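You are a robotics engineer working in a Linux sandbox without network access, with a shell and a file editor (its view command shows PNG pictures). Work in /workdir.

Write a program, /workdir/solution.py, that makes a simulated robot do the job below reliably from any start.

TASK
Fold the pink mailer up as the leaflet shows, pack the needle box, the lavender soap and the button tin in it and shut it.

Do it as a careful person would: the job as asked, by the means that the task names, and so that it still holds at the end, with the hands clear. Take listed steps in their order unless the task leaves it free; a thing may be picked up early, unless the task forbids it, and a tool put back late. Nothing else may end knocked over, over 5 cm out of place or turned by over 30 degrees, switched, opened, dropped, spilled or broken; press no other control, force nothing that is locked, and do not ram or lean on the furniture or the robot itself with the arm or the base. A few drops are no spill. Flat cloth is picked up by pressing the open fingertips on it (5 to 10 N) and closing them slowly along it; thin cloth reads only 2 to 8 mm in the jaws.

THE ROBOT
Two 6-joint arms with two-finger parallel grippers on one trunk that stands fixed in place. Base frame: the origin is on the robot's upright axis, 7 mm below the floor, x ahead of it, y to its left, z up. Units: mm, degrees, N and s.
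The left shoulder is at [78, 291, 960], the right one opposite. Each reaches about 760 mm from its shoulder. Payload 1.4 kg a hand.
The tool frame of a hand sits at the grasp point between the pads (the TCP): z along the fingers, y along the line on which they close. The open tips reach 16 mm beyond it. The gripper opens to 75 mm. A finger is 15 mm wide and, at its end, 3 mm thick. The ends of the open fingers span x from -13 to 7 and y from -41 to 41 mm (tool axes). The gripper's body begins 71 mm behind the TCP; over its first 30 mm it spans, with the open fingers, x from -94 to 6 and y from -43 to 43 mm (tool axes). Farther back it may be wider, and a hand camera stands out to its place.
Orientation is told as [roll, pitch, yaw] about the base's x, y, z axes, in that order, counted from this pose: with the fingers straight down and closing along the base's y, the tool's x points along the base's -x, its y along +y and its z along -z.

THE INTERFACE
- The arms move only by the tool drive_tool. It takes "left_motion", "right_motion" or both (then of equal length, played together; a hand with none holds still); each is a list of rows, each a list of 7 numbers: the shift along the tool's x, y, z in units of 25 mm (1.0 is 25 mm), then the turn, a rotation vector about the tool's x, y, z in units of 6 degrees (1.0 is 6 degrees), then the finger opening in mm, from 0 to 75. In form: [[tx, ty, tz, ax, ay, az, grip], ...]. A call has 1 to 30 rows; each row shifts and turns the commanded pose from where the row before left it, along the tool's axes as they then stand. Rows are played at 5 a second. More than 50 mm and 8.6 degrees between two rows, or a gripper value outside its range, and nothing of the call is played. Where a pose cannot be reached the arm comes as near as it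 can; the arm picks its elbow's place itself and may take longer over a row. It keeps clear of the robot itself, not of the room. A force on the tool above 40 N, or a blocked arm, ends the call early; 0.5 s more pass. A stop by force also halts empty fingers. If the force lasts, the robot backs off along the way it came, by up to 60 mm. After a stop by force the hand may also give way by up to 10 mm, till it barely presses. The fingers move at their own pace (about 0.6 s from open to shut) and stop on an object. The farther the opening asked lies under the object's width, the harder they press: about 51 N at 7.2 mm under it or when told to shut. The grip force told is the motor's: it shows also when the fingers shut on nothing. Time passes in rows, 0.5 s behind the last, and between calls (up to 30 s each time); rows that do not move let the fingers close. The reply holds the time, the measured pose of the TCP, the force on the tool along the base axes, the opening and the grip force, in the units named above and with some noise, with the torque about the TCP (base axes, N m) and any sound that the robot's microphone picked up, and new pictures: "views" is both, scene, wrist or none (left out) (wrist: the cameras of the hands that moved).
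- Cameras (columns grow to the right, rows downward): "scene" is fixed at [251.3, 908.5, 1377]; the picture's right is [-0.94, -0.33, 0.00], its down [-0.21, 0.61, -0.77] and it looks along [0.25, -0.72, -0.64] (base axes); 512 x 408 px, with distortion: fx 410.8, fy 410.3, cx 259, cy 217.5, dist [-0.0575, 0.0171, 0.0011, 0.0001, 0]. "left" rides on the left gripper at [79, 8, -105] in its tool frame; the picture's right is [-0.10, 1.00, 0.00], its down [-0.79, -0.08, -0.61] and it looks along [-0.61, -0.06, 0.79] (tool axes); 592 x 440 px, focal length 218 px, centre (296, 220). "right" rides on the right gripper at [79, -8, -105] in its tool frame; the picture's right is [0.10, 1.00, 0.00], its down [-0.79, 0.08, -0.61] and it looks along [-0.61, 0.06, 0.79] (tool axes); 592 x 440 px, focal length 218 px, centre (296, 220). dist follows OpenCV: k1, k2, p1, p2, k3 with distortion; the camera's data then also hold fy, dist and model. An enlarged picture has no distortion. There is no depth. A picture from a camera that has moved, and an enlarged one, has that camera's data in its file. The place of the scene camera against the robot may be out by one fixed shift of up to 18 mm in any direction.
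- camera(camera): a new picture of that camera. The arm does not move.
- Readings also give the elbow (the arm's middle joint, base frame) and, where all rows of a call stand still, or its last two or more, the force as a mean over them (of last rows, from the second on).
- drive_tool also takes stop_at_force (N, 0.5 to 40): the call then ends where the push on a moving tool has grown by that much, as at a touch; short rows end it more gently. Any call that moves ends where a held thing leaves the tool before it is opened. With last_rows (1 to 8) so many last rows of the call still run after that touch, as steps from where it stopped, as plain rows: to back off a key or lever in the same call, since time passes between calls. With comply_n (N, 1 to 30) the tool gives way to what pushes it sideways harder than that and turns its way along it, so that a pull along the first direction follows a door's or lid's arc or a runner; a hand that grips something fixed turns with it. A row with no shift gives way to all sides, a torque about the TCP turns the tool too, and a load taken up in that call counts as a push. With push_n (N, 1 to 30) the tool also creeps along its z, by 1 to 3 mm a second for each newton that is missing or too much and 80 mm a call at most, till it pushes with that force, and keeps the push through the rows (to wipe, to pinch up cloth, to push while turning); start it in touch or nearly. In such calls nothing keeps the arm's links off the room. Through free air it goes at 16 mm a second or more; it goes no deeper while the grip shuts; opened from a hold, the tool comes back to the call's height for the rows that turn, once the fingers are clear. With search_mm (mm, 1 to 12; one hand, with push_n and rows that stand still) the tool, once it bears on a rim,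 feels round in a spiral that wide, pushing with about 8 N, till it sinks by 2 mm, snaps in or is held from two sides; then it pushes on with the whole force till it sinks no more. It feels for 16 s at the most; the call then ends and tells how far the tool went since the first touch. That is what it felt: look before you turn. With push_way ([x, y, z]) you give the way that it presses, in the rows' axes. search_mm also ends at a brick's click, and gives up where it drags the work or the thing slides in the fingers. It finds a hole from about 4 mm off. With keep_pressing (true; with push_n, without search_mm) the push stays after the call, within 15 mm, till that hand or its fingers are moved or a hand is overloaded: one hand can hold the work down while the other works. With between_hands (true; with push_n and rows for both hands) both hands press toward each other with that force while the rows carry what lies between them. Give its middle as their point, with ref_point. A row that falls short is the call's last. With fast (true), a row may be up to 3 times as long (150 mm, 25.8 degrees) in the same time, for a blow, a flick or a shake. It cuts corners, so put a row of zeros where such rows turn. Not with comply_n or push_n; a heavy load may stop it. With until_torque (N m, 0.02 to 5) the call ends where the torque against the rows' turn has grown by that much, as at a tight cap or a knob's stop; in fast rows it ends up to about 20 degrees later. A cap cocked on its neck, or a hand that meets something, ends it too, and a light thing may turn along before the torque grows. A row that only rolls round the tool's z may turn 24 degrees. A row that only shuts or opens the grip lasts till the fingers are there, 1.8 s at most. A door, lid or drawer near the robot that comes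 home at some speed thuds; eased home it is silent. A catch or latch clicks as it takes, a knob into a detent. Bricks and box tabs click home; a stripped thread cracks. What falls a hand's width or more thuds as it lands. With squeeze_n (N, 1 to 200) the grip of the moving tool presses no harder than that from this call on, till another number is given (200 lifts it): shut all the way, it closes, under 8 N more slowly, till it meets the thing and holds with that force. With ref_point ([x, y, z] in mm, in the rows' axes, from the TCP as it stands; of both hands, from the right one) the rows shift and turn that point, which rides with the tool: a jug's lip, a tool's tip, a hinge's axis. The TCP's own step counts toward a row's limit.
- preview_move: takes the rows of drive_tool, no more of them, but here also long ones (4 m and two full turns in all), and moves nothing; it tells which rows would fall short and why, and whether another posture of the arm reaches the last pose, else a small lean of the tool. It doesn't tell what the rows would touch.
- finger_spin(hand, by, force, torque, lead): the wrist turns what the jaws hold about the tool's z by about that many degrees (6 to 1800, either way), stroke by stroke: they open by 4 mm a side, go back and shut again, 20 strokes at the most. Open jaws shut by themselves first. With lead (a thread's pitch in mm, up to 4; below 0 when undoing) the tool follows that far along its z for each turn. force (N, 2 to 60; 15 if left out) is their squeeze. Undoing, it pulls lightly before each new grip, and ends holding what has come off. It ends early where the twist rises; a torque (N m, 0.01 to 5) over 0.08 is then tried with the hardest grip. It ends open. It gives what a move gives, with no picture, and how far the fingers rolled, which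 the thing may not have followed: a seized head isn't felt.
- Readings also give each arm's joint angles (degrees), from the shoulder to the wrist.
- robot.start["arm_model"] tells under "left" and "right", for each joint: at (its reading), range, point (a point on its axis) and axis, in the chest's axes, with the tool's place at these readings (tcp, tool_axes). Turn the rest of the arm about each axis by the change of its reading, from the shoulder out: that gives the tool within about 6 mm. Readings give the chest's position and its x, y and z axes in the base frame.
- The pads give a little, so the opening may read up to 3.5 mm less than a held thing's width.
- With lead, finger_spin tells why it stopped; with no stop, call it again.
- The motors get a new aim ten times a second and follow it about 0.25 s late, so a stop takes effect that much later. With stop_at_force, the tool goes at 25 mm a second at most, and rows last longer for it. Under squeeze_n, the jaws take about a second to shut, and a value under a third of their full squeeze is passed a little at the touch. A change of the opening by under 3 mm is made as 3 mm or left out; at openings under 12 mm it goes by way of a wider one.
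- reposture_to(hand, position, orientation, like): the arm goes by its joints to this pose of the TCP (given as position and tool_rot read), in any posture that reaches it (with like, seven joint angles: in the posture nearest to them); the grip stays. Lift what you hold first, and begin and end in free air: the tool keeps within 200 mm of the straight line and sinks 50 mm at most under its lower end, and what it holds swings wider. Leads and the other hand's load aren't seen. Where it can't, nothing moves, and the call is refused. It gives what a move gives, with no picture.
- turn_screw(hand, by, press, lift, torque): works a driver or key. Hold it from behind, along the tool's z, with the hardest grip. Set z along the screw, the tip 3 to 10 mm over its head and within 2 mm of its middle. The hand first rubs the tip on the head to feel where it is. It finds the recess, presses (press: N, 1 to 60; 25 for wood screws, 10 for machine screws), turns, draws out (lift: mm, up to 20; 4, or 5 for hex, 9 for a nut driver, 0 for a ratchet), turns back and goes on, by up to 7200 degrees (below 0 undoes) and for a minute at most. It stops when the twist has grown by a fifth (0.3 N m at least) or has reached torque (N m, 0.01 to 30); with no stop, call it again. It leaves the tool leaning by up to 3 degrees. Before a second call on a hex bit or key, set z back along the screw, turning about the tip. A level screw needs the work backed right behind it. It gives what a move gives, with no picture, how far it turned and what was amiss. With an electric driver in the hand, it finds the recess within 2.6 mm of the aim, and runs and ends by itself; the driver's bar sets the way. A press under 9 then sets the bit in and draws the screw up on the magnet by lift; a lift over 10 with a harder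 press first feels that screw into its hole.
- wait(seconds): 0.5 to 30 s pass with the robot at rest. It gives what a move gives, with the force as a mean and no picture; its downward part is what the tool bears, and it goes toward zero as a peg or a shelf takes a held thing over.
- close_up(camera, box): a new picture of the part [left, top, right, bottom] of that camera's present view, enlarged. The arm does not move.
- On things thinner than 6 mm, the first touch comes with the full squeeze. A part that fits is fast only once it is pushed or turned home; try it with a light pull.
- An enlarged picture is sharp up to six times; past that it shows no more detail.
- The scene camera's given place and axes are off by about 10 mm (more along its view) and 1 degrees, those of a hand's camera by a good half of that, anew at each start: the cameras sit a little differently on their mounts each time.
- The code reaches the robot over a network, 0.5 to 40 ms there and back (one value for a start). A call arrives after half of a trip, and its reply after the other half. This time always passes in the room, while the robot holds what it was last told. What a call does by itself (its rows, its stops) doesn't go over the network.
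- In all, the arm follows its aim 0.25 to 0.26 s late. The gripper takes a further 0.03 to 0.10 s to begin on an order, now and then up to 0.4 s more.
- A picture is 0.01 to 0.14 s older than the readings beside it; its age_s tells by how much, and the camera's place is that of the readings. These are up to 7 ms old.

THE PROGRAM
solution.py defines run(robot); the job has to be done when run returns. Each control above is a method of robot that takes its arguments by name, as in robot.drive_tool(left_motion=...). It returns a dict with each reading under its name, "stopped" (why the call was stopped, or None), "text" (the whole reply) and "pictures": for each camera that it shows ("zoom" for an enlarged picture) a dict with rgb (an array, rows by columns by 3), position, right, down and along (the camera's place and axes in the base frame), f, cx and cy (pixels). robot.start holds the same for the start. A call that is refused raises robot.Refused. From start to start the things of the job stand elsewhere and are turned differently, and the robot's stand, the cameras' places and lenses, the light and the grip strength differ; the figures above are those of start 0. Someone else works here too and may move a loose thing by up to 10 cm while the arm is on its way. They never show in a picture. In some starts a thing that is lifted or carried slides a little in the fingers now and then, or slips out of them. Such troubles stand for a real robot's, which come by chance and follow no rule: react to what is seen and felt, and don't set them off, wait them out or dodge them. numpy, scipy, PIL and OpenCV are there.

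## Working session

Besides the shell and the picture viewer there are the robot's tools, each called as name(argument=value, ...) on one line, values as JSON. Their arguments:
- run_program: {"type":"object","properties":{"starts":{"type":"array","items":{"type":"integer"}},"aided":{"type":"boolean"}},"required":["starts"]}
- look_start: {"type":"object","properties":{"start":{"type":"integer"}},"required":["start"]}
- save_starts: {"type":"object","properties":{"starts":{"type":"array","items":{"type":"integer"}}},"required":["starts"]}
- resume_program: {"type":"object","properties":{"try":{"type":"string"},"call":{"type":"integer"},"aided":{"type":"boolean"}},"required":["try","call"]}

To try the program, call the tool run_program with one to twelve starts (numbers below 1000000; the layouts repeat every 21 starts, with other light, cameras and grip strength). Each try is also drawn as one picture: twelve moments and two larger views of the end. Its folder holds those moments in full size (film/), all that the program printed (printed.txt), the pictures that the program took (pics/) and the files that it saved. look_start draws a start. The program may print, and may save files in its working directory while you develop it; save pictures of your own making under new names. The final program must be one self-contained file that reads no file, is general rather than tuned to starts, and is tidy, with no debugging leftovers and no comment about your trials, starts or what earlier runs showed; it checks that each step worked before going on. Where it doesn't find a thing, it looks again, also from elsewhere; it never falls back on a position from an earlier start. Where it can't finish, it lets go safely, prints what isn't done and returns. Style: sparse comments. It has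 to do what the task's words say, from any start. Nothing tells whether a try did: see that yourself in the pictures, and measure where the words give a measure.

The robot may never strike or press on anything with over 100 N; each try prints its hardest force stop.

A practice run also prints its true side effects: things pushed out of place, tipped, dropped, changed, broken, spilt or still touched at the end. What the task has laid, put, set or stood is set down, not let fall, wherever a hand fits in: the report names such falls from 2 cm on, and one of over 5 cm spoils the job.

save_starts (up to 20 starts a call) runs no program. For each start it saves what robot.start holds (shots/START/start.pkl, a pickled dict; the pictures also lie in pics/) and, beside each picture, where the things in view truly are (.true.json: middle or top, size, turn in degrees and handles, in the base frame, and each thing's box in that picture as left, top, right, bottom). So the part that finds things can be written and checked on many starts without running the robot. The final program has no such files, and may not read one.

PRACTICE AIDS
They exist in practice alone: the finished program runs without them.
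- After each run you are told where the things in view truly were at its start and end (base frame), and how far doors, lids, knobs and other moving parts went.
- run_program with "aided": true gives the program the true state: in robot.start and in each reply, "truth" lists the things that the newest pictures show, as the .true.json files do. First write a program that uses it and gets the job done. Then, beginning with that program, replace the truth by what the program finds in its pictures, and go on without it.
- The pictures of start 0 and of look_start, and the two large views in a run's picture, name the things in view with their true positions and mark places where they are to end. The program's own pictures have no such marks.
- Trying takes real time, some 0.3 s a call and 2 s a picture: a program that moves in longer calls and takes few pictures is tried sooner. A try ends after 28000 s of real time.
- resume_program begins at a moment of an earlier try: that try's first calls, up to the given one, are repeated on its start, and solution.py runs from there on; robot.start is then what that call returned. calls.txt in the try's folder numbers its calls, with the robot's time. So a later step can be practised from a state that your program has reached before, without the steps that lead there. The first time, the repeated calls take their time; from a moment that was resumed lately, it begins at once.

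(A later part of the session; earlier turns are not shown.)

```bash
cd /workdir && sed -n 60,350p src/60_work.py
```

```text
        self.rig, self.mailer, self.table = rig, mailer, table
        self.planner = Planner(rig, table)
        self.holder, self.opening, self.failures = None, 0, 0

    def travel(self, arm, q, grip=None):
        """Waypoints to a posture; the other hand steps aside if need be."""
        self.rig.confirm(arm)
        with contextlib.suppress(Trouble):
            return self.planner.route(arm, q, self.mailer, grip)
        other = self.rig.other(arm)
        if other is not self.holder:
            self.rig.confirm(other)
            self.rig.move(other, *self.planner.route(other, PARKED[other.side], self.mailer))
        return self.planner.route(arm, q, self.mailer, grip)

    def park(self, arm):
        if span(solve(arm.side, *arm.aim)[0], PARKED[arm.side]) > 8:
            self.rig.move(arm, *self.travel(arm, PARKED[arm.side]))

    def make_way(self, arm, path):
        other = self.rig.other(arm)
        if jostling(np.stack(sweep(arm, path), 1), standing(other)).max() > -10:
            self.park(other)

    def take_hold(self, arm, point):
        self.opening, above = point.get('grip', 0), solve(arm.side, *entry(point, point['axes']))[0]
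        pinch = [dict(at=point['first'], step=12), dict(grip=0, rows=7), dict(push=point['push'] / 2)] if self.opening else []
        place = point['at'] + point.get('play', 0) * (0, 3, -3, 5, -5, 2, -2)[self.failures]
        self.rig.move(arm, *self.travel(arm, above, self.opening), *pinch, dict(at=place, axes=point['axes'], step=5),
                      dict(push=0.6 * point['push'], rows=2), squeeze_n=22)
        print(f'sunk{place[2] - arm.tip[2]:.0f}', end=' ')  # DEBUG
        if place[2] - arm.tip[2] > 19:
            raise Trouble('a hold has missed the card')
        self.holder, spare = arm, max(32 - np.linalg.norm(arm.felt), 0) / np.linalg.norm(point['push'])
        self.rig.move(arm, dict(push=min(0.6 + 0.7 * spare, 1) * point['push'], rows=2))

    def let_go(self):
        if self.holder:
            arm, self.holder = self.holder, None
            tip, axes = arm.aim
            self.rig.move(arm, dict(push=0 * Z, rows=2), dict(grip=self.opening, rows=1 + self.opening // 10),
                          dict(at=tip + 10 * Z), dict(at=tip + 10 * Z - (12 + 1.5 * self.opening) * axes[:, 2]))

    def best_hold(self, arm, holds, shapes, others, limit):
        best = np.inf, None
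        for rank, hold in enumerate(holds):
            points = [{'later': shapes, 'first': each['at'] + 18 * Z, **each} for each in (hold, hold.get('then')) if each]
            cost, path = self.planner.stroke(arm, points, others, min(limit, best[0]) - rank)
            if path:
                best = cost + rank, path
        return best

    def change_hold(self, hold):
        arm = self.holder
        path = self.best_hold(arm, [hold], (), standing(self.rig.other(arm)), 90)[1]
        if not path:
            raise Trouble('the hands do not reach')
        self.let_go()
        self.take_hold(arm, path[0])

    def plan(self, strokes, holds=(), limit=HARD):
        """Choose one of some strokes, the hand for it and one of some holds for the other hand."""
        stroke, best = self.planner.stroke, Plan(limit)
        alone = [(*stroke(arm, points, (), limit), points, arm) for points in strokes for arm in self.rig.arms]
        for least, path, points, arm in sorted(alone, key=lambda plan: plan[0]):
            if path and not holds:
                return Plan(least, arm, path)
            other, shapes = self.rig.other(arm), [point['shape'] for point in points[::-2]]
            if least + 3 < best.cost:
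                more, hold = self.best_hold(other, holds, shapes, sweep(arm, path), best.cost - least)
                best = Plan(least + more, arm, path, hold) if hold else best
            if least + 15 < best.cost:
                tips = [np.tile(point['at'], (2, len(BALL_RADIUS), 1)) for point in path[::-2]]
                more, hold = self.best_hold(other, holds, shapes, tips, best.cost - least)
                if hold:
                    cost, beside = stroke(arm, points, sweep(other, hold), best.cost - more)
                    best = Plan(cost + more, arm, beside, hold) if beside else best
        return best

    def best_pose(self, recipe, usual, limit):
        """Search the free poses round some usual ones for that in which a step is easiest."""
        odds = np.min([np.linalg.norm((POSES - pose) / [35, 90, 14], axis=-1) + rank
                       for rank, pose in enumerate(np.atleast_2d(usual))], 0)
        poses, odds = (each[odds < 4.5 + self.failures] for each in (POSES, odds))
        odds[self.table.lack(self.mailer, poses) > 0] = np.inf
        best = None
        for tried in range(30 + 20 * self.failures):
            pose = poses[odds.argmin()]
            if odds.min() == np.inf or best is not None and limit < 20 + tried:
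                break
            strokes, holds = recipe(self.mailer.moved(*pose))
            plan = self.plan([[dict(point, wary=True) for point in points] for points in strokes], holds, limit)
            best, limit = (pose, plan.cost) if plan.path else (best, limit)
            odds += 1.5 * np.exp(-(((poses - pose) / [25, 50, 10]) ** 2).sum(1))
        print('   best pose', best, round(limit), tried)  # DEBUG
        return best

    def arrange(self, recipe, usual, easy=EASY):
        """Bring the mailer into a pose that suits a step; returns the plan for it.

        The recipe gives the strokes and holds that would do for the mailer in a given pose.
        """
        def short_of(pose, tolerance):
            return pose is not None and apart(self.mailer.pose, pose) > tolerance

        goal, plan = None, Plan(HARD)
        for attempt in range(9):
            if self.mailer.roll:
                self.set_upright()
                continue
            plan = self.plan(*recipe(self.mailer))
            if plan.cost < easy + 2 * attempt - 10 * self.failures or attempt == 8:
                break
            if not short_of(goal, 15):
                goal = self.best_pose(recipe, usual, plan.cost - 6)
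            if not short_of(goal, 10 if plan.path else 0) or not self.shift(goal):
                break
        print('plan', round(plan.cost), plan.arm and plan.arm.side, end=' ')  # DEBUG
        return plan if plan.path or not self.failures else self.plan(*recipe(self.mailer), 2 * HARD)

    def prepare(self, recipe, usual, easy=EASY):
        """Bring mailer and hands to the beginning of a step; returns the free hand and its path."""
        return self.begin(self.arrange(recipe, usual, easy))

    def begin(self, plan):
        _, arm, path, hold = plan
        if not path:
            raise Trouble('the hands do not reach')
        if hold:
            self.make_way(self.rig.other(arm), hold)
            self.take_hold(self.rig.other(arm), hold[0])
        else:
            self.make_way(arm, path)
        self.approach(arm, path[0])
        return arm, path

    def approach(self, arm, point):
        """Go to a stroke's first point; from above if it is low, for fingertips that scrape the table dig in."""
        lift = max(self.table.height + 13 - point['at'][2], 0) * Z
        lift *= arm.slack(point['at'] + lift, point['axes']) > 1
        q = solve(arm.side, point['at'] + lift, point['axes'])[0]
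        self.rig.move(arm, *self.travel(arm, q, point.get('grip', 0)), dict(point, at=point['at'] + lift), squeeze_n=20)
        self.rig.settle(arm, 2.5, 2)
        if lift.any():
            self.rig.move(arm, dict(point, step=7))

    def guide(self, arm, path, most_lag=np.inf, **options):
        """Go along a path point by point, with as much of each push as the card turns out to take."""
        share = 1
        for point in path:
            push = point.get('push', 0 * Z)
            self.rig.move(arm, dict(point, push=share * push), **options)
            self.note(arm, f'g{share:.2f}')  # DEBUG
            if arm.tip[2] - arm.aim[0][2] > most_lag:
                raise Trouble('the card does not go down')
            if push.any():
                share = np.clip(0.4 * share + 0.6 * arm.pressing(unit(push)) / np.linalg.norm(push), 0.3, 2)

    def stopover(self, goal):
        """The pose to make for next on a free way to another."""
        def scrapes(stops):
            lack = np.maximum(self.table.lack(self.mailer, np.linspace(start, stops, 24)) - tight, 0)
            return 60 * lack.max(0) + apart(stops, start) * lack.mean(0)

        start = self.mailer.pose
        tight = np.clip(self.table.lack(self.mailer, np.array([start, goal])).max(), 3, 12)
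        if not scrapes(goal):
            return goal
        toll = 10 * np.maximum(self.table.lack(self.mailer, POSES), 0)
        first, rest, poses = way_lengths(start, toll), way_lengths(goal, toll), POSES.reshape(-1, 3)
        lengths = first + rest + 500 * (rest > rest[first.argmin()] - 30)
        likely = np.argsort(lengths)[np.r_[:200, 200:3000:7]]
        cramped = beyond(-poses[likely, 0], -min(goal[0], 365), 8)
        return poses[likely[np.argmin(scrapes(poses[likely]) + cramped + lengths[likely] + 0.5 * rest[likely])]]

    def slide(self, goal, *ways):
        """The plan for that one of some ways to push or draw the mailer that takes it nearest to a pose."""
        strokes, places, poses = zip(*ways)
        poses = np.array(poses)
        lack = np.maximum(self.table.lack(self.mailer, poses), 0)
        left = apart(poses, goal) + 5 * (np.maximum.accumulate(lack, 1) - lack[:, :1] + lack) + beyond(-poses[..., 0], -330, 4)
        for _ in range(150):
            which, length = np.unravel_index(left[:, 1:].argmin(), left[:, 1:].shape)
            shapes = [self.mailer.moved(*poses[which, round(i)]) for i in np.linspace(0, length + 1, length // 4 + 2)]
            plan = self.plan([strokes[which](shapes, places[which])], limit=EASY)
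            if plan.path:
                break
            left[which, max(length - 1, 0):] = np.inf
        return plan

    def tow(self, goal):
        """The plan that leads the mailer toward a pose by its front wall, or else slides it."""
        mailer = self.mailer
        flat = [('front ear', s) for s in (-1, 1) if mailer['front ear', s] < 20]
        for share in (1, 0.6, 0.3):
            shapes = [mailer.moved(*mailer.pose + part * (goal - mailer.pose)) for part in np.linspace(0, share, 6)]
            plan = self.plan([leading(shapes, ('front', (u, -103), (0, -1)), 30, touch=flat) for u in (0, -40, 40)])
            if plan.cost < 45:
                return plan
        return self.slide(goal, *prods(mailer) if mailer.walled else drags(mailer, goal))

    def shift(self, goal):
        """Move the mailer toward another pose; returns whether there was a way to."""
        mailer, goal = self.mailer, self.stopover(goal)
        plan = self.tow(goal) if mailer['front'] > 55 else self.slide(goal, *drags(mailer, goal), *nudges(mailer))
        print('   shift', plan.path and plan.path[-1]['shape'].pose.round(), round(plan.cost), plan.arm and plan.arm.side)  # DEBUG
        if not plan.path:
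            return False
        arm, path = self.begin(plan)
        self.rig.move(arm, *path[1:-2], dict(rows=2), squeeze_n=30)
        self.note(arm, 'slid')  # DEBUG
        farther = arm.aim[0] + np.clip(arm.aim[0] - arm.tip, -12, 12) * [1, 1, 0]
        if arm.slack(farther, arm.aim[1]) > 0:
            self.rig.move(arm, dict(at=farther, rows=3))
        self.rig.move(arm, *path[-2:])
        self.mailer = path[-1]['shape']
        self.look()
        return True

    def set_upright(self):
        """Bring a mailer that has toppled back onto its floor."""
        shapes = [self.mailer.tipped(roll) for roll in np.linspace(self.mailer.roll, 0, 6)]
        pokes = [poking(shapes, ('outer', s), (s * 135, -30), -3) for s in (-1, 1) if self.mailer['outer', s] < 20]
        leads = [leading(shapes, ('front', (u, -103), (0, -1))) for u in (0, -40, 40)]
        arm, path = self.begin(self.plan(pokes + leads, limit=90))
        self.guide(arm, path[1:], squeeze_n=30)
        self.rig.move(arm, dict(push=0 * Z, rows=2), dict(at=arm.aim[0] + 15 * Z))
        self.mailer = shapes[-1]
        self.look()

    def watch(self, target, slant=0.9):
        """Let go, and take pictures of a place with all cameras."""
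        self.let_go()
        for arm in sorted(self.rig.arms, key=lambda each: -each.tip[2]):
            path = self.planner.stroke(arm, [watching(self.mailer, arm, target, slant)], standing(self.rig.other(arm)))[1]
            self.rig.move(arm, *self.travel(arm, path[0]['q'] if path else PARKED[arm.side]), dict(grip=75, rows=3))
        scene = View(self.rig.robot.start['pictures']['scene'], self.rig)
        corners = scene.project(target + 230 * np.vstack([np.eye(3), -np.eye(3)]))
        box = np.clip([corners.min(0), corners.max(0)], 0, scene.size).ravel()
        return [*map(self.rig.view, self.rig.arms), self.rig.view(box=box)]

    def look(self, expected=()):
        """See where the mailer is and how its creases stand, some of which should have taken new angles."""
        shapes = [self.mailer.folded(expected), self.mailer] if expected else [self.mailer]
        self.mailer = due = shapes[0]
        spots = [due.on(name, *PANELS[name][3].mean(0))[0] for name in ('floor', 'floor', 'lid', *expected)]
        unlikely = [due.tipped(0) if due.roll else due.toppled()] if due['back'] > 25 else []
        for slant, turns, more in (0.9, [0], []), (0.5, [0, -35, 35], unlikely), (0.7, range(-150, 181, 30), []):
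            views = self.watch(np.mean(spots[:4], 0), slant)
            guesses = [shape.moved(*due.pose + yaw * Z) for yaw in turns for shape in shapes + more]
            found, seen = follow(views, guesses, list(expected))
            self.see(views, shapes, expected, found, seen)  # DEBUG
            if seen > 0.33:
                self.mailer = found
                return
        raise Trouble('the mailer is not to be seen')

    def withdraw(self, arm):
        """Ease a hand off whatever it touches, backward or else upward."""
        (tip, axes), grip = arm.pose, min(arm.width + 18, 75) * (arm.width > 1)
        self.rig.move(arm, dict(at=tip, push=0 * Z, spot=0 * Z, grip=grip, rows=4))
        ways = np.linspace(10 * Z - 45 * axes[:, 2], 45 * Z, 4)
        q, slack = solve(arm.side, tip + ways, np.tile(axes, (4, 1, 1)))
        lack = np.maximum(jostling(bodies(arm, q, grip), standing(self.rig.other(arm))) - 8, 0) + 99 * (slack < 2)
        self.rig.move(arm, dict(at=tip + ways[lack.argmin()], step=10))

    def recover(self):
        holder, self.holder = self.holder, None
        for arm in sorted(self.rig.arms, key=lambda each: each is holder):
            with contextlib.suppress(Trouble):
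                self.withdraw(arm)

    def attempt(self, step, *arguments):
        """Do a step; after trouble, free the hands and see how things stand."""
        for _ in range(3):
            try:
                return step(*arguments)
            except Trouble as trouble:
                print('TROUBLE', trouble)  # DEBUG
                self.planner.caution += 8 * ('would meet' in str(trouble))
                self.recover()
                step, arguments, last = self.look, (), trouble
        raise last

    def finish(self):
        for arm in self.rig.arms:
            with contextlib.suppress(Trouble):
                self.let_go()
                self.park(arm)
```

```bash
cd /workdir && grep -n "^def \|^class \|    def " src/40_vision.py; sed -n '/^def follow/,$p' src/40_vision.py; sed -n '/^class Mailer/,/^class Thing/p' src/30_model.py
```

```text
3:class View:
6:    def __init__(self, picture, rig, arm=None):
29:    def place(self, slip=np.zeros(6)):
40:    def project(self, points):
44:    def rays(self, pixels):
48:    def ground(self, pixels, height):
52:    def within(self, pixels, margin=2):
55:    def sample(self, pixels):
62:    def robot(self):
77:    def votes(self):
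83:    def clear(self, pixels):
89:def is_pink(tones):
93:def is_wood(tones):
97:def fingertips(view):
113:def visible_rims(view, mailer):
135:def match_edges(view, mailer, reach):
157:def edge_errors(view, placements, match):
163:def improve(errors, values, prior, spread, tolerance):
180:def table_grid(height, cell):
185:def find_blank(views, height, cell=8):
207:def calibrate(rig, views, blank):
217:    def apply(values):
224:    def errors(values):
231:    def covered(values):
246:def cover(views, mailer):
261:def rims(views, mailer):
272:def agreement(views, mailer):
277:def slid(views, mailer):
286:def swung(views, mailer, crease, doubt):
294:def fitted(views, mailer, spread):
298:    def errors(values):
315:def follow(views, shapes, worked):
def follow(views, shapes, worked):
    """Fit some likely states of the mailer to pictures, taken after work on some creases.

    Returns the best fit and the share of its rims that is found.
    """
    fits = []
    for shape in shapes:
        spread = {crease: 7 if crease in worked else 3 if abs(shape[crease]) > 4 else 0.7 for crease in CREASES}
        spread.update({('top', side): 1 for side in (-1, 1)} | dict.fromkeys(shape.latched(), 0))
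        shape = slid(views, shape)
        for doubted in [], worked, CREASES:
            found, missed = rims(views, shape)
            for crease in (crease for crease in doubted if spread[crease] and 'top' not in crease):
                if doubted is worked or missed[NAMES.index(crease)] > 2 + found[NAMES.index(crease)] / 2:
                    shape = swung(views, shape, crease, 30 if crease in worked else 80)
            shape = fitted(views, shape, list(spread.values()))
        shape = shape.folded(shape.latched())
        fits.append((agreement(views, shape) - 200 * bool(fits), shape, *map(sum, rims(views, shape))))
    _, shape, found, missed = max(fits, key=lambda fit: fit[0])
    return shape, found / (found + missed + 10)


class Mailer:
    """Where the mailer is and how far each crease is folded."""

    def __init__(self, state):
        self.state = np.array(state, float)  # x, y, z, yaw, roll about the lower edge of the floor, the creases

    @property
    def centre(self):
        return self.state[:3].copy()

    @property
    def table(self):
        return self.state[2] - CARD / 2

    @property
    def yaw(self):
        return self.state[3]

    @property
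    def roll(self):
        return self.state[4]

    @property
    def pose(self):
        return self.state[[0, 1, 3]]

    @property
    def axes(self):
        return turn(Z * self.yaw)

    def __getitem__(self, crease):
        return self.state[5 + CREASES.index(crease)]

    def __setitem__(self, crease, angle):
        self.state[5 + CREASES.index(crease)] = angle

    def folded(self, angles):
        copy = Mailer(self.state)
        for crease, angle in angles.items():
            copy[crease] = angle
        return copy

    def moved(self, x, y, yaw):
        return Mailer([x, y, self.state[2], yaw, *self.state[4:]])

    def rolled(self, side):
        """Whether a side has caught: else its outer wall would have sprung back."""
        return self['outer', side] > 78

    @property
    def walled(self):
        return self.rolled(-1) and self.rolled(1)

    def latched(self):
        """The angles of the creases that the rolled sides and the front wall hold fast."""
        fast = {crease: 89 if crease in ('front', 'back') else 90
                for side in (-1, 1) if self.rolled(side) for crease in ('front', 'back', *side_panels(side))}
        return fast | ({'tuck': 178 - self['lid']} if self['lid'] > 77 else {})

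    def tipped(self, roll):
        """The mailer tilted over its floor's front edge, or below 0 over the back edge."""
        return Mailer([*self.state[:4], roll, *self.state[5:]])

    def toppled(self):
        """The mailer fallen over backward as far as its lid lets it."""
        turns, shifts = (each[EDGE_PANEL] for each in self.tipped(0).placements())
        _, v, w = self.local(shifts + np.einsum('nij,nj->ni', turns, EDGE_POINT)).T
        return self.tipped(-np.degrees(np.arctan2(w, v - HALF_DEPTH))[v > HALF_DEPTH + 40].min(initial=90))

    def at(self, u, v, w):
        return self.centre + self.axes @ vec(u, v, w)

    def way(self, u, v, w=0):
        return self.axes @ vec(u, v, w)

    def local(self, point):
        return (point - self.centre) @ self.axes

    def contains(self, point):
        return (abs(self.local(point)) < [HALF_LENGTH, HALF_DEPTH, HEIGHT]).all()

    def placements(self):
        return placements(*self.state)

    def on(self, panel, u, v, w=0):
        """Where a point of the flat blank is now, and its panel's axes."""
        turns, shifts = self.placements()
        i = NAMES.index(panel)
        return shifts[i] + turns[i] @ vec(u, v, w), turns[i]

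    def cast(self, eye, rays):
        """How far along each ray the card is first met (inf where it is missed)."""
        turns, shifts = self.placements()
        start, way = (eye - shifts)[:, None] @ turns, rays @ turns
        far = -start[..., 2] / (way[..., 2] + 1e-12)
        u, v = (np.clip((start[..., i] + way[..., i] * far) * 2 + 700.5, 0, 1399).astype(int) for i in (0, 1))
        return np.where((far > 0) & (CHART[v, u] == np.arange(len(NAMES))[:, None]), far, np.inf).min(0)

    def distance(self, points, skip=()):
        """How far points are from the card."""
        least = np.full(points.shape[:-1], 86, np.float32)
        for name, gaps, axes, shift in zip(NAMES, CHART_GAPS, *self.placements()):
            if name not in skip:
                height = abs(points @ axes[:, 2] - shift @ axes[:, 2])
                near = height < least
                u, v = np.clip((points[near] - shift) @ axes[:, :2] + 350.5, 0, 699).astype(int).T
                least[near] = np.minimum(least[near], np.hypot(gaps[v, u], height[near]))
        return least - CARD / 2


class Thing:
```

```bash
cd /workdir; sed -n 155,179p src/40_vision.py; sed -n 244,314p src/40_vision.py; grep -n -B1 -A22 "^def placements" src/30_model.py; cat exp/replay.py
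```

```text
def edge_errors(view, placements, match):
    panel, flat, found, normal, _ = match
    points = placements[1][panel] + np.einsum('nij,nj->ni', placements[0][panel], flat)
    return ((view.project(points) - found) * normal).sum(1) * min(1, 500 / view.f[0])


def improve(errors, values, prior, spread, tolerance):
    """Robust Gauss-Newton steps on pixel errors, held to a prior; returns the values and their spread."""
    free = np.nonzero(spread)[0]
    base = errors(values)
    slope = np.stack([errors(values + 0.02 * np.eye(len(values))[i]) - base for i in free], 1) / 0.02
    hold, step = np.diag(spread[free] ** -2.0), np.zeros(len(free))
    for _ in range(5):
        weight = 0.25 / (tolerance ** 2 + (base + slope @ step) ** 2)
        normal = slope.T @ (slope * weight[:, None]) + hold
        step = np.linalg.solve(normal, hold @ (prior - values)[free] - slope.T @ (base * weight))
    values, spread = values.copy(), spread.copy()
    values[free] += step
    spread[free] = np.sqrt(np.diag(np.linalg.inv(normal)))
    errors(values)
    return values, spread


# ---------------------------------------------------------------- following the mailer

def cover(views, mailer):
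    """The mm2 of pink that a state of the mailer accounts for in some pictures, less those that it wrongly hides."""
    turns, shifts = mailer.placements()
    outlines = [shift + panel[3] @ axes[:, :2].T for panel, axes, shift in zip(PANELS.values(), turns, shifts)]
    corners, ends = np.vstack(outlines), np.cumsum([len(outline) for outline in outlines[:-1]])
    score = -300 * max(mailer.table - 2 - corners[:, 2].min(), 0)
    for view in views:
        mask = np.zeros(view.votes.shape, np.uint8)
        for outline in np.split(np.clip(view.project(corners) * 8, -3e4, 3e4).astype(np.int32), ends):
            cv2.fillPoly(mask, [outline], 1, shift=3)
        score += (cv2.mean(view.votes, mask)[0] * cv2.countNonZero(mask)
                  * (np.linalg.norm(view.eye - mailer.at(0, 0, 50)) / view.f[0]) ** 2)
    return score


def rims(views, mailer):
    """For each panel, how many points of its rim are found in some pictures, and how many are missed."""
    found, missed = np.zeros((2, len(NAMES)))
    for view in views:
        panels, _, pixels, _, due = match_edges(view, mailer, 3)
        spacing = 4 * view.f[0] / np.linalg.norm(view.eye - mailer.centre)
        np.add.at(found, panels, 1 / np.maximum(1 - distance.cdist(pixels, pixels) / spacing, 0).sum(1))
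        missed += np.bincount(due, minlength=len(NAMES)) - np.bincount(panels, minlength=len(NAMES))
    return found, missed


def agreement(views, mailer):
    found, missed = rims(views, mailer)
    return cover(views, mailer) + 25 * found.sum() - 15 * missed.sum()


def slid(views, mailer):
    """The mailer in the nearby pose in which it covers the most pink."""
    for step in 40, 20, 10, 5:
        moves = np.array(list(itertools.product((0, -1, 1), repeat=3))) * [step, step, step / 3]
        while best := np.argmax([cover(views, mailer.moved(*mailer.pose + move)) - 30 * step * move.any() for move in moves]):
            mailer = mailer.moved(*mailer.pose + moves[best])
    return mailer


def swung(views, mailer, crease, doubt):
    """The mailer with one crease at the angle that agrees best with some pictures."""
    most = 93 if crease == 'lid' else 135
    changes = [change for change in range(-180, 181, 5) if -60 < mailer[crease] + change < most or not change]
    shapes = [mailer.folded({crease: mailer[crease] + change}) for change in changes]
    return shapes[np.argmax([agreement(views, shape) - doubt * abs(change) ** 0.5 for shape, change in zip(shapes, changes)])]


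def fitted(views, mailer, spread):
    """The mailer fitted to the rims in some pictures, given how far each crease may be off."""
    size, slips = len(mailer.state), np.ones((len(views), 6))

    def errors(values):
        for i, slip in enumerate(values[size:].reshape(-1, 6)):
            if (slip != slips[i]).any():
                slips[i] = slip
                views[i].place(slip)
        return np.concatenate([[], *[edge_errors(view, placements(*values[:size]), match)
                                     for view, match in zip(views, matches)]])

    values = prior = np.r_[mailer.state, np.zeros(slips.size)]
    spread, matches = np.r_[10, 10, 0, 5, 4 * bool(mailer.roll), spread, ([1.3] * 3 + [0.3] * 3) * len(views)], []
    errors(values)
    for reach in 14, 9, 6, 4, 3:
        matches = [match_edges(view, Mailer(values[:size]), reach) for view in views]
        values = improve(errors, values, prior, spread, max(reach / 5, 0.8))[0]
    return Mailer(values[:size])


78-@functools.lru_cache(64)
79:def placements(x, y, z, yaw, roll, *angles):
80-    """For each panel, the turn and the shift that take it from the flat blank to its place."""
81-    turns = [turn(Z * yaw) @ turn(X * roll)]
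82-    shifts = [vec(x, y, z) + np.sign(roll) * HALF_DEPTH * (turns[0][:, 1] - heading(yaw + 90))]
83-    for name, angle in zip(CREASES, angles):
84-        parent, pivot, axis, _ = PANELS[name]
85-        i, fold = NAMES.index(parent), turn(axis * angle)
86-        turns.append(turns[i] @ fold)
87-        shifts.append(shifts[i] + turns[i] @ (pivot - fold @ pivot))
88-    return np.array(turns), np.array(shifts)
89-
90-
91-class Mailer:
92-    """Where the mailer is and how far each crease is folded."""
93-
94-    def __init__(self, state):
95-        self.state = np.array(state, float)  # x, y, z, yaw, roll about the lower edge of the floor, the creases
96-
97-    @property
98-    def centre(self):
99-        return self.state[:3].copy()
100-
101-    @property
exec(open('/workdir/exp/feas.py').read())
H=fake_job(sys.argv[1]);b=Hands.begin
def begin(H,plan):
    for arm,path in((H.rig.other(plan.arm),plan.hold or []),(plan.arm,plan.path)):
        g=0
        for p in path: g=p.get('grip',g);m=p['shape'];print(arm.side[0],m.local(p['at']).round(),'z',p['axes'][:,2]@m.axes,'x',p['axes'][:,0]@m.axes,p['q'].round(),*worst(H,arm,dict(p,grip=g)))
    return b(H,plan)
Hands.begin=begin
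d=Fake.drive_tool
def drive(s,**k):
    r=d(s,**k);a=H.rig.left if 'left_motion' in k else H.rig.right;print(callno(H)+1,a.side[0],len(k[a.side+'_motion']),end='; ');return r
Fake.drive_tool=drive
t=next(H.to_do());t[0](*t[1:]);print()
```

```bash
cd /workdir && cat mk.sh; grep -n "def loud" -A14 exp/dbg.py; grep -n "def note" -A22 exp/dbg.py | head -70; OMP_NUM_THREADS=1 python3 exp/replay.py 140_start182/121; OMP_NUM_THREADS=1 python3 exp/replay.py 140_start168/$(ls runs/140_start168 | grep state | sed 's/.state//' | sort -n | awk '$1<126' | tail -1)
```

```text
#!/bin/bash
# mk.sh STATE 'python statements' : builds a resume experiment with notes on
cd /workdir; cat > exp/cur.py <<EOT
@logged
def run(robot):
    H=resume(robot,'$1');Hands.quiet=${3:-0}
    $2
EOT
./build.sh exp/cur.py
137:def loud(name):
138-    f=getattr(Job,name)
139-    def g(H,*a):
140-        Hands.quiet=0
141-        try: f(H,*a)
142-        finally: Hands.quiet=1
143-    g.__name__=name;setattr(Job,name,g)
144-def precise(side=1):
145-    global show,PRECISE;PRECISE=True
146-    def show(rig,arm,m,tag=''):
147-        I=lambda v,k=0:','.join(f'{x:.{k}f}' for x in v);S=rig.robot;t=S.T['pink mailer']
148-        A=lambda n:(f"{S.T[n]['now']:.1f}" if S.T[n]['n']>=S.moved else '?')
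149-        print(S.n+getattr(rig,'n0',0),tag,arm.side[0],I(m.local(arm.tip),1),'e',I((arm.tip-arm.aim[0])@m.axes),'F',I(arm.felt@m.axes),f'w{arm.width:.1f} |',I(t['centre'][:2]),f"{t['yaw']:.0f}",t['tilt'] or '','| f',A('front'),'b',A('back'),'oti',*[A(c) for c in side_panels(side)[:3]])
150-def wrenches():
151-    t=Rig.take
12:    def note(s,r):
13-        for t in r.get('truth') or []: t['n']=s.n;s.T[TRUE.get(t['name'].replace('pink mailer ',''),t['name'])]=t
14-        for l in r['text'].split('\n'):
15-            if 'sound' in l or 'heard' in l: print('   ##',s.n,l)
16-        if r.get('stopped'): print('   ## STOP',s.n,r['stopped'])
17-    def __getattr__(s,k):
18-        def f(**kw):
19-            r=getattr(s.robot,k)(**kw);s.n+=1
20-            if k=='drive_tool': s.moved=s.n
21-            s.note(r);return r
22-        return f
23-    def true(s):
24-        m=s.T.get('pink mailer')
25-        if not m: return ''
26-        p=f"{[int(c) for c in m['centre']]} y{m['yaw']:.0f} "+(f"t{m['tilt']} " if m['tilt'] else '')
27-        new=p!=s.__dict__.get('oldp');s.oldp=p
28-        return (p if new else '')+s.changes()+s.slid()
29-    def slid(s):
30-        old=s.__dict__.setdefault('oldt',{});out=''
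31-        for n in 'needle box','lavender soap','button tin','narrow cream board':
32-            if n in s.T and s.T[n]['n']>=s.moved and s.T['pink mailer']['n']>=s.moved:
33-                c=vec(*s.T[n]['centre']);m=s.mailer();inside=m.contains(c);p=m.local(c) if inside else c
34-                if abs(p-old.setdefault(n,p)).max()>3.5: old[n]=p;out+=f" {n.split()[-1].upper()}{'' if inside else '!'}{p.round()}"
plan 2 left r [  30. -108.    1.] z [ 0.  0. -1.] x [ 1.  -0.3  0. ] [ 58.  72.  40.  68.   0. -97.]
l [-103.  239.    5.] z [ 0.5 -0.4 -0.8] x [-0.1 -0.9  0.4] [ 61.  46. 107.  40. -38. -15.]
l [-95. 216.   5.] z [ 0.5 -0.4 -0.8] x [-0.1 -0.9  0.4] [ 58.  43. 113.  35. -39. -18.]
l [-89. 190.  48.] z [ 0.5 -0.4 -0.8] x [-0.1 -0.9  0.4] [ 55.  33. 120.  37. -39. -21.]
l [-89. 171. 106.] z [ 0.5 -0.4 -0.8] x [-0.1 -0.9  0.4] [ 54.  20. 122.  46. -39. -23.]
l [-88. 131. 160.] z [ 0.5 -0.4 -0.8] x [-0.1 -0.9  0.4] [ 50.   6. 125.  54. -40. -28.]
l [-88.  83. 202.] z [ 0.5 -0.4 -0.8] x [-0.1 -0.9  0.4] [ 44.  -8. 129.  59. -40. -36.]
l [-88.  27. 230.] z [ 0.5 -0.4 -0.8] x [-0.1 -0.9  0.4] [ 33. -22. 133.  61. -39. -49.]
122 r 30; 123 r 5; sunk-0 124 r 2; 125 l 23; 126 l 1; 127 l 2; 128 l 3; 129 l 4; 130 l 4; 131 l 4; 132 l 4; 133 l 14; 134 l 22; 135 r 5; 136 r 30; 137 r 1; 138 l 18; 
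plan 2 left r [  30. -108.    1.] z [ 0.  0. -1.] x [-1.  0.  0.] [43. 54. 78. 47.  0. 73.]
l [-103.  240.    4.] z [ 0.5 -0.4 -0.8] x [-0.1 -0.9  0.4] [ 36.  55.  92.  42. -39. -21.]
l [-95. 218.   4.] z [ 0.5 -0.4 -0.8] x [-0.1 -0.9  0.4] [ 34.  52.  99.  37. -39. -24.]
l [-89. 192.  46.] z [ 0.5 -0.4 -0.8] x [-0.1 -0.9  0.4] [ 31.  42. 106.  37. -40. -27.]
l [-89. 173. 104.] z [ 0.5 -0.4 -0.8] x [-0.1 -0.9  0.4] [ 29.  31. 109.  44. -40. -29.]
l [-88. 133. 159.] z [ 0.5 -0.4 -0.8] x [-0.1 -0.9  0.4] [ 26.  18. 115.  49. -40. -34.]
l [-88.  85. 201.] z [ 0.5 -0.4 -0.8] x [-0.1 -0.9  0.4] [ 20.   5. 120.  52. -40. -41.]
l [-88.  29. 230.] z [ 0.5 -0.4 -0.8] x [-0.1 -0.9  0.4] [ 12.  -8. 126.  52. -39. -52.]
109 r 19; sunk0 110 r 2; 111 l 21; 112 l 2; 113 l 2; 114 l 3; 115 l 4; 116 l 4; 117 l 4; 118 l 4; 119 l 14; 120 l 22; 121 r 5; 122 r 12; 123 l 16; 
```

```bash
cd /workdir && grep -n "def snap" -A12 exp/dbg.py; grep -n "Hands.note\|Hands.snap\|def show" -A3 exp/dbg.py | head -40; cat exp/snaps.py
```

```text
67:def show(rig,arm,m,tag=''):
68-    I=lambda v:','.join(f'{x:.0f}' for x in v)
69-    print(rig.robot.n+getattr(rig,'n0',0),tag,arm.side[0],I(m.local(arm.tip)),'e',I((arm.tip-arm.aim[0])@m.axes),'F',I(arm.felt@m.axes),f'w{arm.width:.1f}' if arm.width>.3 else '',rig.robot.true())
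70-DRY=PRECISE=False
--
103:Hands.note=_note
104-def _note_survey(H):
105-    S=H.rig.robot;t=S.T['pink mailer'];o=vec(*t['centre']);H.truth=o,H.mailer.centre-o,wrap(H.mailer.yaw-t['yaw']);H.things=list(H.table.things)
106-    print('   bias',H.truth[1],round(H.truth[2],1),fmt(H.mailer),'things',*[f"{x.middle-to_own(H,S.T[x.name]['centre'])} {(x.yaw-H.truth[2]-S.T[x.name]['yaw']+90)%180-90:.0f}" for x in H.things if x.name in S.T])
--
108:Hands.note_survey=_note_survey
109-def plan_of(H,path):
110-    m=H.mailer
111-    for p in path: print('     ',m.local(p['at']),'z',p['axes'][:,2]@m.axes,'x',p['axes'][:,0]@m.axes,p['q'].round(),round(p.get('grip',-1)))
--
130:Hands.snap=_snap
131-def verbose():
132-    b=Hands.begin
133-    def begin(H,plan):
--
146:    def show(rig,arm,m,tag=''):
147-        I=lambda v,k=0:','.join(f'{x:.{k}f}' for x in v);S=rig.robot;t=S.T['pink mailer']
148-        A=lambda n:(f"{S.T[n]['now']:.1f}" if S.T[n]['n']>=S.moved else '?')
149-        print(S.n+getattr(rig,'n0',0),tag,arm.side[0],I(m.local(arm.tip),1),'e',I((arm.tip-arm.aim[0])@m.axes),'F',I(arm.felt@m.axes),f'w{arm.width:.1f} |',I(t['centre'][:2]),f"{t['yaw']:.0f}",t['tilt'] or '','| f',A('front'),'b',A('back'),'oti',*[A(c) for c in side_panels(side)[:3]])
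import pickle,sys,numpy as np,cv2
ims=[]
for a in sys.argv[2:]:
    n,*k=a.split(':');V=pickle.load(open(f'/workdir/runs/{sys.argv[1]}/{n}.views','rb'))
    for i in map(int,k[0] if k else '0'):
        v=V[i];im=cv2.resize(v['rgb'] if i==2 else v['rgb'][20:320,100:500],(400,300))[...,::-1].copy();cv2.putText(im,n,(5,20),0,.6,(0,0,255),2);ims.append(im)
while len(ims)%3: ims.append(ims[0]*0)
cv2.imwrite('/workdir/v/a.png',np.vstack([np.hstack(ims[i:i+3]) for i in range(0,len(ims),3)]))
```

```bash
cd /workdir && sed -n 96,103p exp/dbg.py; sed -n 120,130p exp/dbg.py; ./mk.sh '140_start182/121' 'H.start_front()' && echo ok
```

```text
    if np.linalg.norm((est.pose-t.pose)*[1,1,2])>18 or diffs(est.moved(*t.pose),t,16) or seen<=.33: print('WRONG')
    H.mailer=est if seen>.33 else due;keep(H,f'{n}')
Hands.see=_see
def _note(H,arm,tag):
    if getattr(H,'quiet',1): return
    if not DRY: H.rig.view(arm if tag[0]=='.' and not PRECISE else None)
    show(H.rig,arm,H.mailer,tag)
Hands.note=_note
        print(''.join(open('log.txt').readlines()[-2:]))
    return run
def _snap(H,arm,tag,thing=None):
    if DRY: return
    v=H.rig.view(arm);n=callno(H);S=H.rig.robot;save_views([v],f'{tag}{n:04d}.views');T={k:t for k,t in S.T.items() if t['n']>=S.moved}
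    pickle.dump(dict(guess=H.mailer.state,true=true_mailer(H).state,T=T),open(f'{tag}{n:04d}.pkl','wb'))
    if thing and thing.name in T:
        t=T[thing.name];m=S.mailer()
        if tag=='after': print('put',m.local(vec(*t['centre'])).round(),round((t['yaw']-m.yaw)%180-90),t['tilt'],end=' ')
        else: print(tag,((to_own(H,t['centre'])-arm.tip)@arm.pose[1]).round(),end=' ')
Hands.snap=_snap
ok
```

```bash
cd /workdir && cat > exp/cur.py <<'EOT'
def _n2(H,arm,tag):
    scene = View(H.rig.robot.start['pictures']['scene'], H.rig) if 'scene' in H.rig.robot.start.get('pictures',{}) else H.rig.view(None)
    c=scene.project(H.mailer.at(0,120,80)[None])[0]
    H.rig.robot.close_up(camera='scene',box=[float(max(c[0]-110,0)),float(max(c[1]-100,0)),float(c[0]+110),float(min(c[1]+80,408))])
    show(H.rig,arm,H.mailer,tag)
Hands.note=_n2
@logged
def run(robot):
    H=resume(robot,'140_start182/121');Hands.quiet=0
    H.start_front()
EOT
./build.sh exp/cur.py
```

```text
(no output)
```

resume_program(try="140_start182", call=121, aided=true)

```text
start 182: the program ran to its end; ended at 372 s after 27 calls; force stops 0; side effects: none; picture: runs/141_start182/film.png
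truly, at the start (base frame, mm): pink mailer middle [331.0, 326.0, 749.0], turned -72.0 degrees; needle box middle [515.0, -26.0, 763.0], turned -94.0 degrees; pink mailer inside top [334.0, 328.0, 750.0], turned -72.0 degrees; lavender soap middle [609.0, -39.0, 764.0], turned -103.0 degrees; button tin middle [421.0, -12.0, 764.0], turned -98.0 degrees; pink mailer right front ear middle [281.0, 184.0, 749.0], turned to -0.0 degrees (shut 90.0, open 0.0); pink mailer front wall middle [242.0, 298.0, 749.0], turned to 0.0 degrees (shut 90.0, open 0.0); pink mailer right outer wall middle [373.0, 198.0, 749.0], turned to -0.0 degrees (shut 90.0, open 0.0); pink mailer right wall top middle [385.0, 160.0, 749.0], turned to 0.0 degrees (shut 90.0, open 0.0); pink mailer right back ear middle [455.0, 241.0, 749.0], turned to 0.0 degrees (shut 90.0, open 0.0); pink mailer back wall middle [419.0, 355.0, 749.0], turned to -0.0 degrees (shut 90.0, open 0.0); pink mailer right inner wall middle [397.0, 123.0, 749.0], turned to 0.0 degrees (shut 90.0, open 0.0); pink mailer left front ear middle [206.0, 412.0, 749.0], turned to -0.0 degrees (shut 90.0, open 0.0); pink mailer left outer wall middle [289.0, 455.0, 749.0], turned to -0.0 degrees (shut 90.0, open 0.0); pink mailer left back ear middle [380.0, 469.0, 749.0], turned to 0.0 degrees (shut 90.0, open 0.0); pink mailer right lid wing middle [541.0, 275.0, 749.0], turned to 0.0 degrees (shut 90.0, open 0.0)
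truly, at the end (base frame, mm): pink mailer middle [383.0, 229.0, 754.0], turned -12.0 degrees; needle box middle [515.0, -26.0, 763.0], turned -94.0 degrees; pink mailer inside top [384.0, 233.0, 755.0], turned -12.0 degrees; lavender soap middle [609.0, -39.0, 764.0], turned -103.0 degrees; button tin middle [421.0, -12.0, 764.0], turned -98.0 degrees; pink mailer front wall middle [364.0, 139.0, 766.0], turned to 5.8 degrees (shut 90.0, open 0.0); pink mailer left back ear middle [285.0, 343.0, 749.0], turned to 0.0 degrees (shut 90.0, open 0.0); pink mailer left lid wing middle [309.0, 432.0, 756.0], turned to -0.8 degrees (shut 90.0, open 0.0); pink mailer left front ear middle [247.0, 165.0, 766.0], turned to 0.0 degrees (shut 90.0, open 0.0); pink mailer right front ear middle [482.0, 115.0, 766.0], turned to 0.0 degrees (shut 90.0, open 0.0); pink mailer back wall middle [402.0, 320.0, 749.0], turned to 5.1 degrees (shut 90.0, open 0.0); pink mailer lid middle [421.0, 409.0, 757.0], turned to 8.2 degrees (shut 90.0, open 0.0); pink mailer left outer wall middle [251.0, 257.0, 754.0], turned to 0.4 degrees (shut 90.0, open 0.0); pink mailer left wall top middle [212.0, 265.0, 755.0], turned to -0.3 degrees (shut 90.0, open 0.0); pink mailer tuck flap middle [439.0, 494.0, 769.0], turned to 0.6 degrees (shut 90.0, open 0.0); pink mailer left inner wall middle [174.0, 273.0, 754.0], turned to -0.4 degrees (shut 90.0, open 0.0)
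truly, parts that move: pink mailer right front ear turns from 90 (shut) to 0 (open) degrees: -0 at the start, -0 to -0 on the way, 0 at the end; pink mailer front wall turns from 90 (shut) to 0 (open) degrees: 0 at the start, 0 to 26.9 on the way, 5.8 at the end; pink mailer right outer wall turns from 90 (shut) to 0 (open) degrees: -0 at the start, -0 to 0.3 on the way, 0.2 at the end; pink mailer right wall top turns from 90 (shut) to 0 (open) degrees: 0 at the start, -0.1 to 0 on the way, -0.1 at the end; pink mailer right back ear turns from 90 (shut) to 0 (open) degrees: 0 at the start, 0 to 0 on the way, -0 at the end; pink mailer back wall turns from 90 (shut) to 0 (open) degrees: -0 at the start, -0 to 29.5 on the way, 5.1 at the end; pink mailer right inner wall turns from 90 (shut) to 0 (open) degrees: 0 at the start, 0 to 0 on the way, -0 at the end; pink mailer left front ear turns from 90 (shut) to 0 (open) degrees: -0 at the start, -0 to -0 on the way, 0 at the end
== 148 [383, 229, 754] y-12 t5 front=6 lid=8 w-=-1 ~ front=19(6) back=-0(5) fe-=6(0)
DONE
```

```bash
cd /workdir; cat runs/141_start182/log.txt; ls runs/141_start182/pics | grep -v json | tr '\n' ' '; python3 - <<'E'
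import cv2,glob,numpy as np
fs=sorted(glob.glob('/workdir/runs/141_start182/pics/*zoom*.png'))[-8:]
ims=[cv2.resize(cv2.imread(f),(400,328)) for f in fs]
while len(ims)%4: ims.append(ims[0]*0)
cv2.imwrite('/workdir/v/a.png',np.vstack([np.hstack(ims[i:i+4]) for i in range(0,len(ims),4)]))
E
```

```text
plan 2 left sunk3 128 g1.00 l -96,225,5 e -1,9,0 F -3,7,-1  [381, 230, 749] y-11 lid=14
130 g1.00 l -89,204,48 e 0,13,1 F -1,7,-1  [383, 229, 749] y-12 back=3 lid=38 w-=3
132 g2.00 l -88,171,108 e 1,-0,2 F -1,7,-1  [383, 228, 758] y-12 t9 front=9 back=11 lid=40
134 g1.83 l -87,130,162 e 2,-1,2 F 0,5,-0  [382, 224, 774] y-12 t25 front=25 back=13 lid=36
136 g1.66 l -87,83,203 e 1,0,1 F 1,3,1  [381, 223, 775] y-12 t27 front=27 back=30 lid=38
138 g1.67 l -91,20,231 e -3,-7,1 F 1,2,1  [383, 229, 751] y-12 t2 front=2 back=6
140 g0.61 l -92,21,230 e -4,-6,0 F -0,0,1  
== 148 [383, 229, 754] y-12 t5 front=6 lid=8 w-=-1 ~ front=19(6) back=-0(5) fe-=6(0)
DONE
153_zoom.png 161_zoom.png 163_zoom.png 165_zoom.png 167_zoom.png 169_zoom.png 171_zoom.png 173_zoom.png 180_left.png 181_right.png 182_zoom.png 
```

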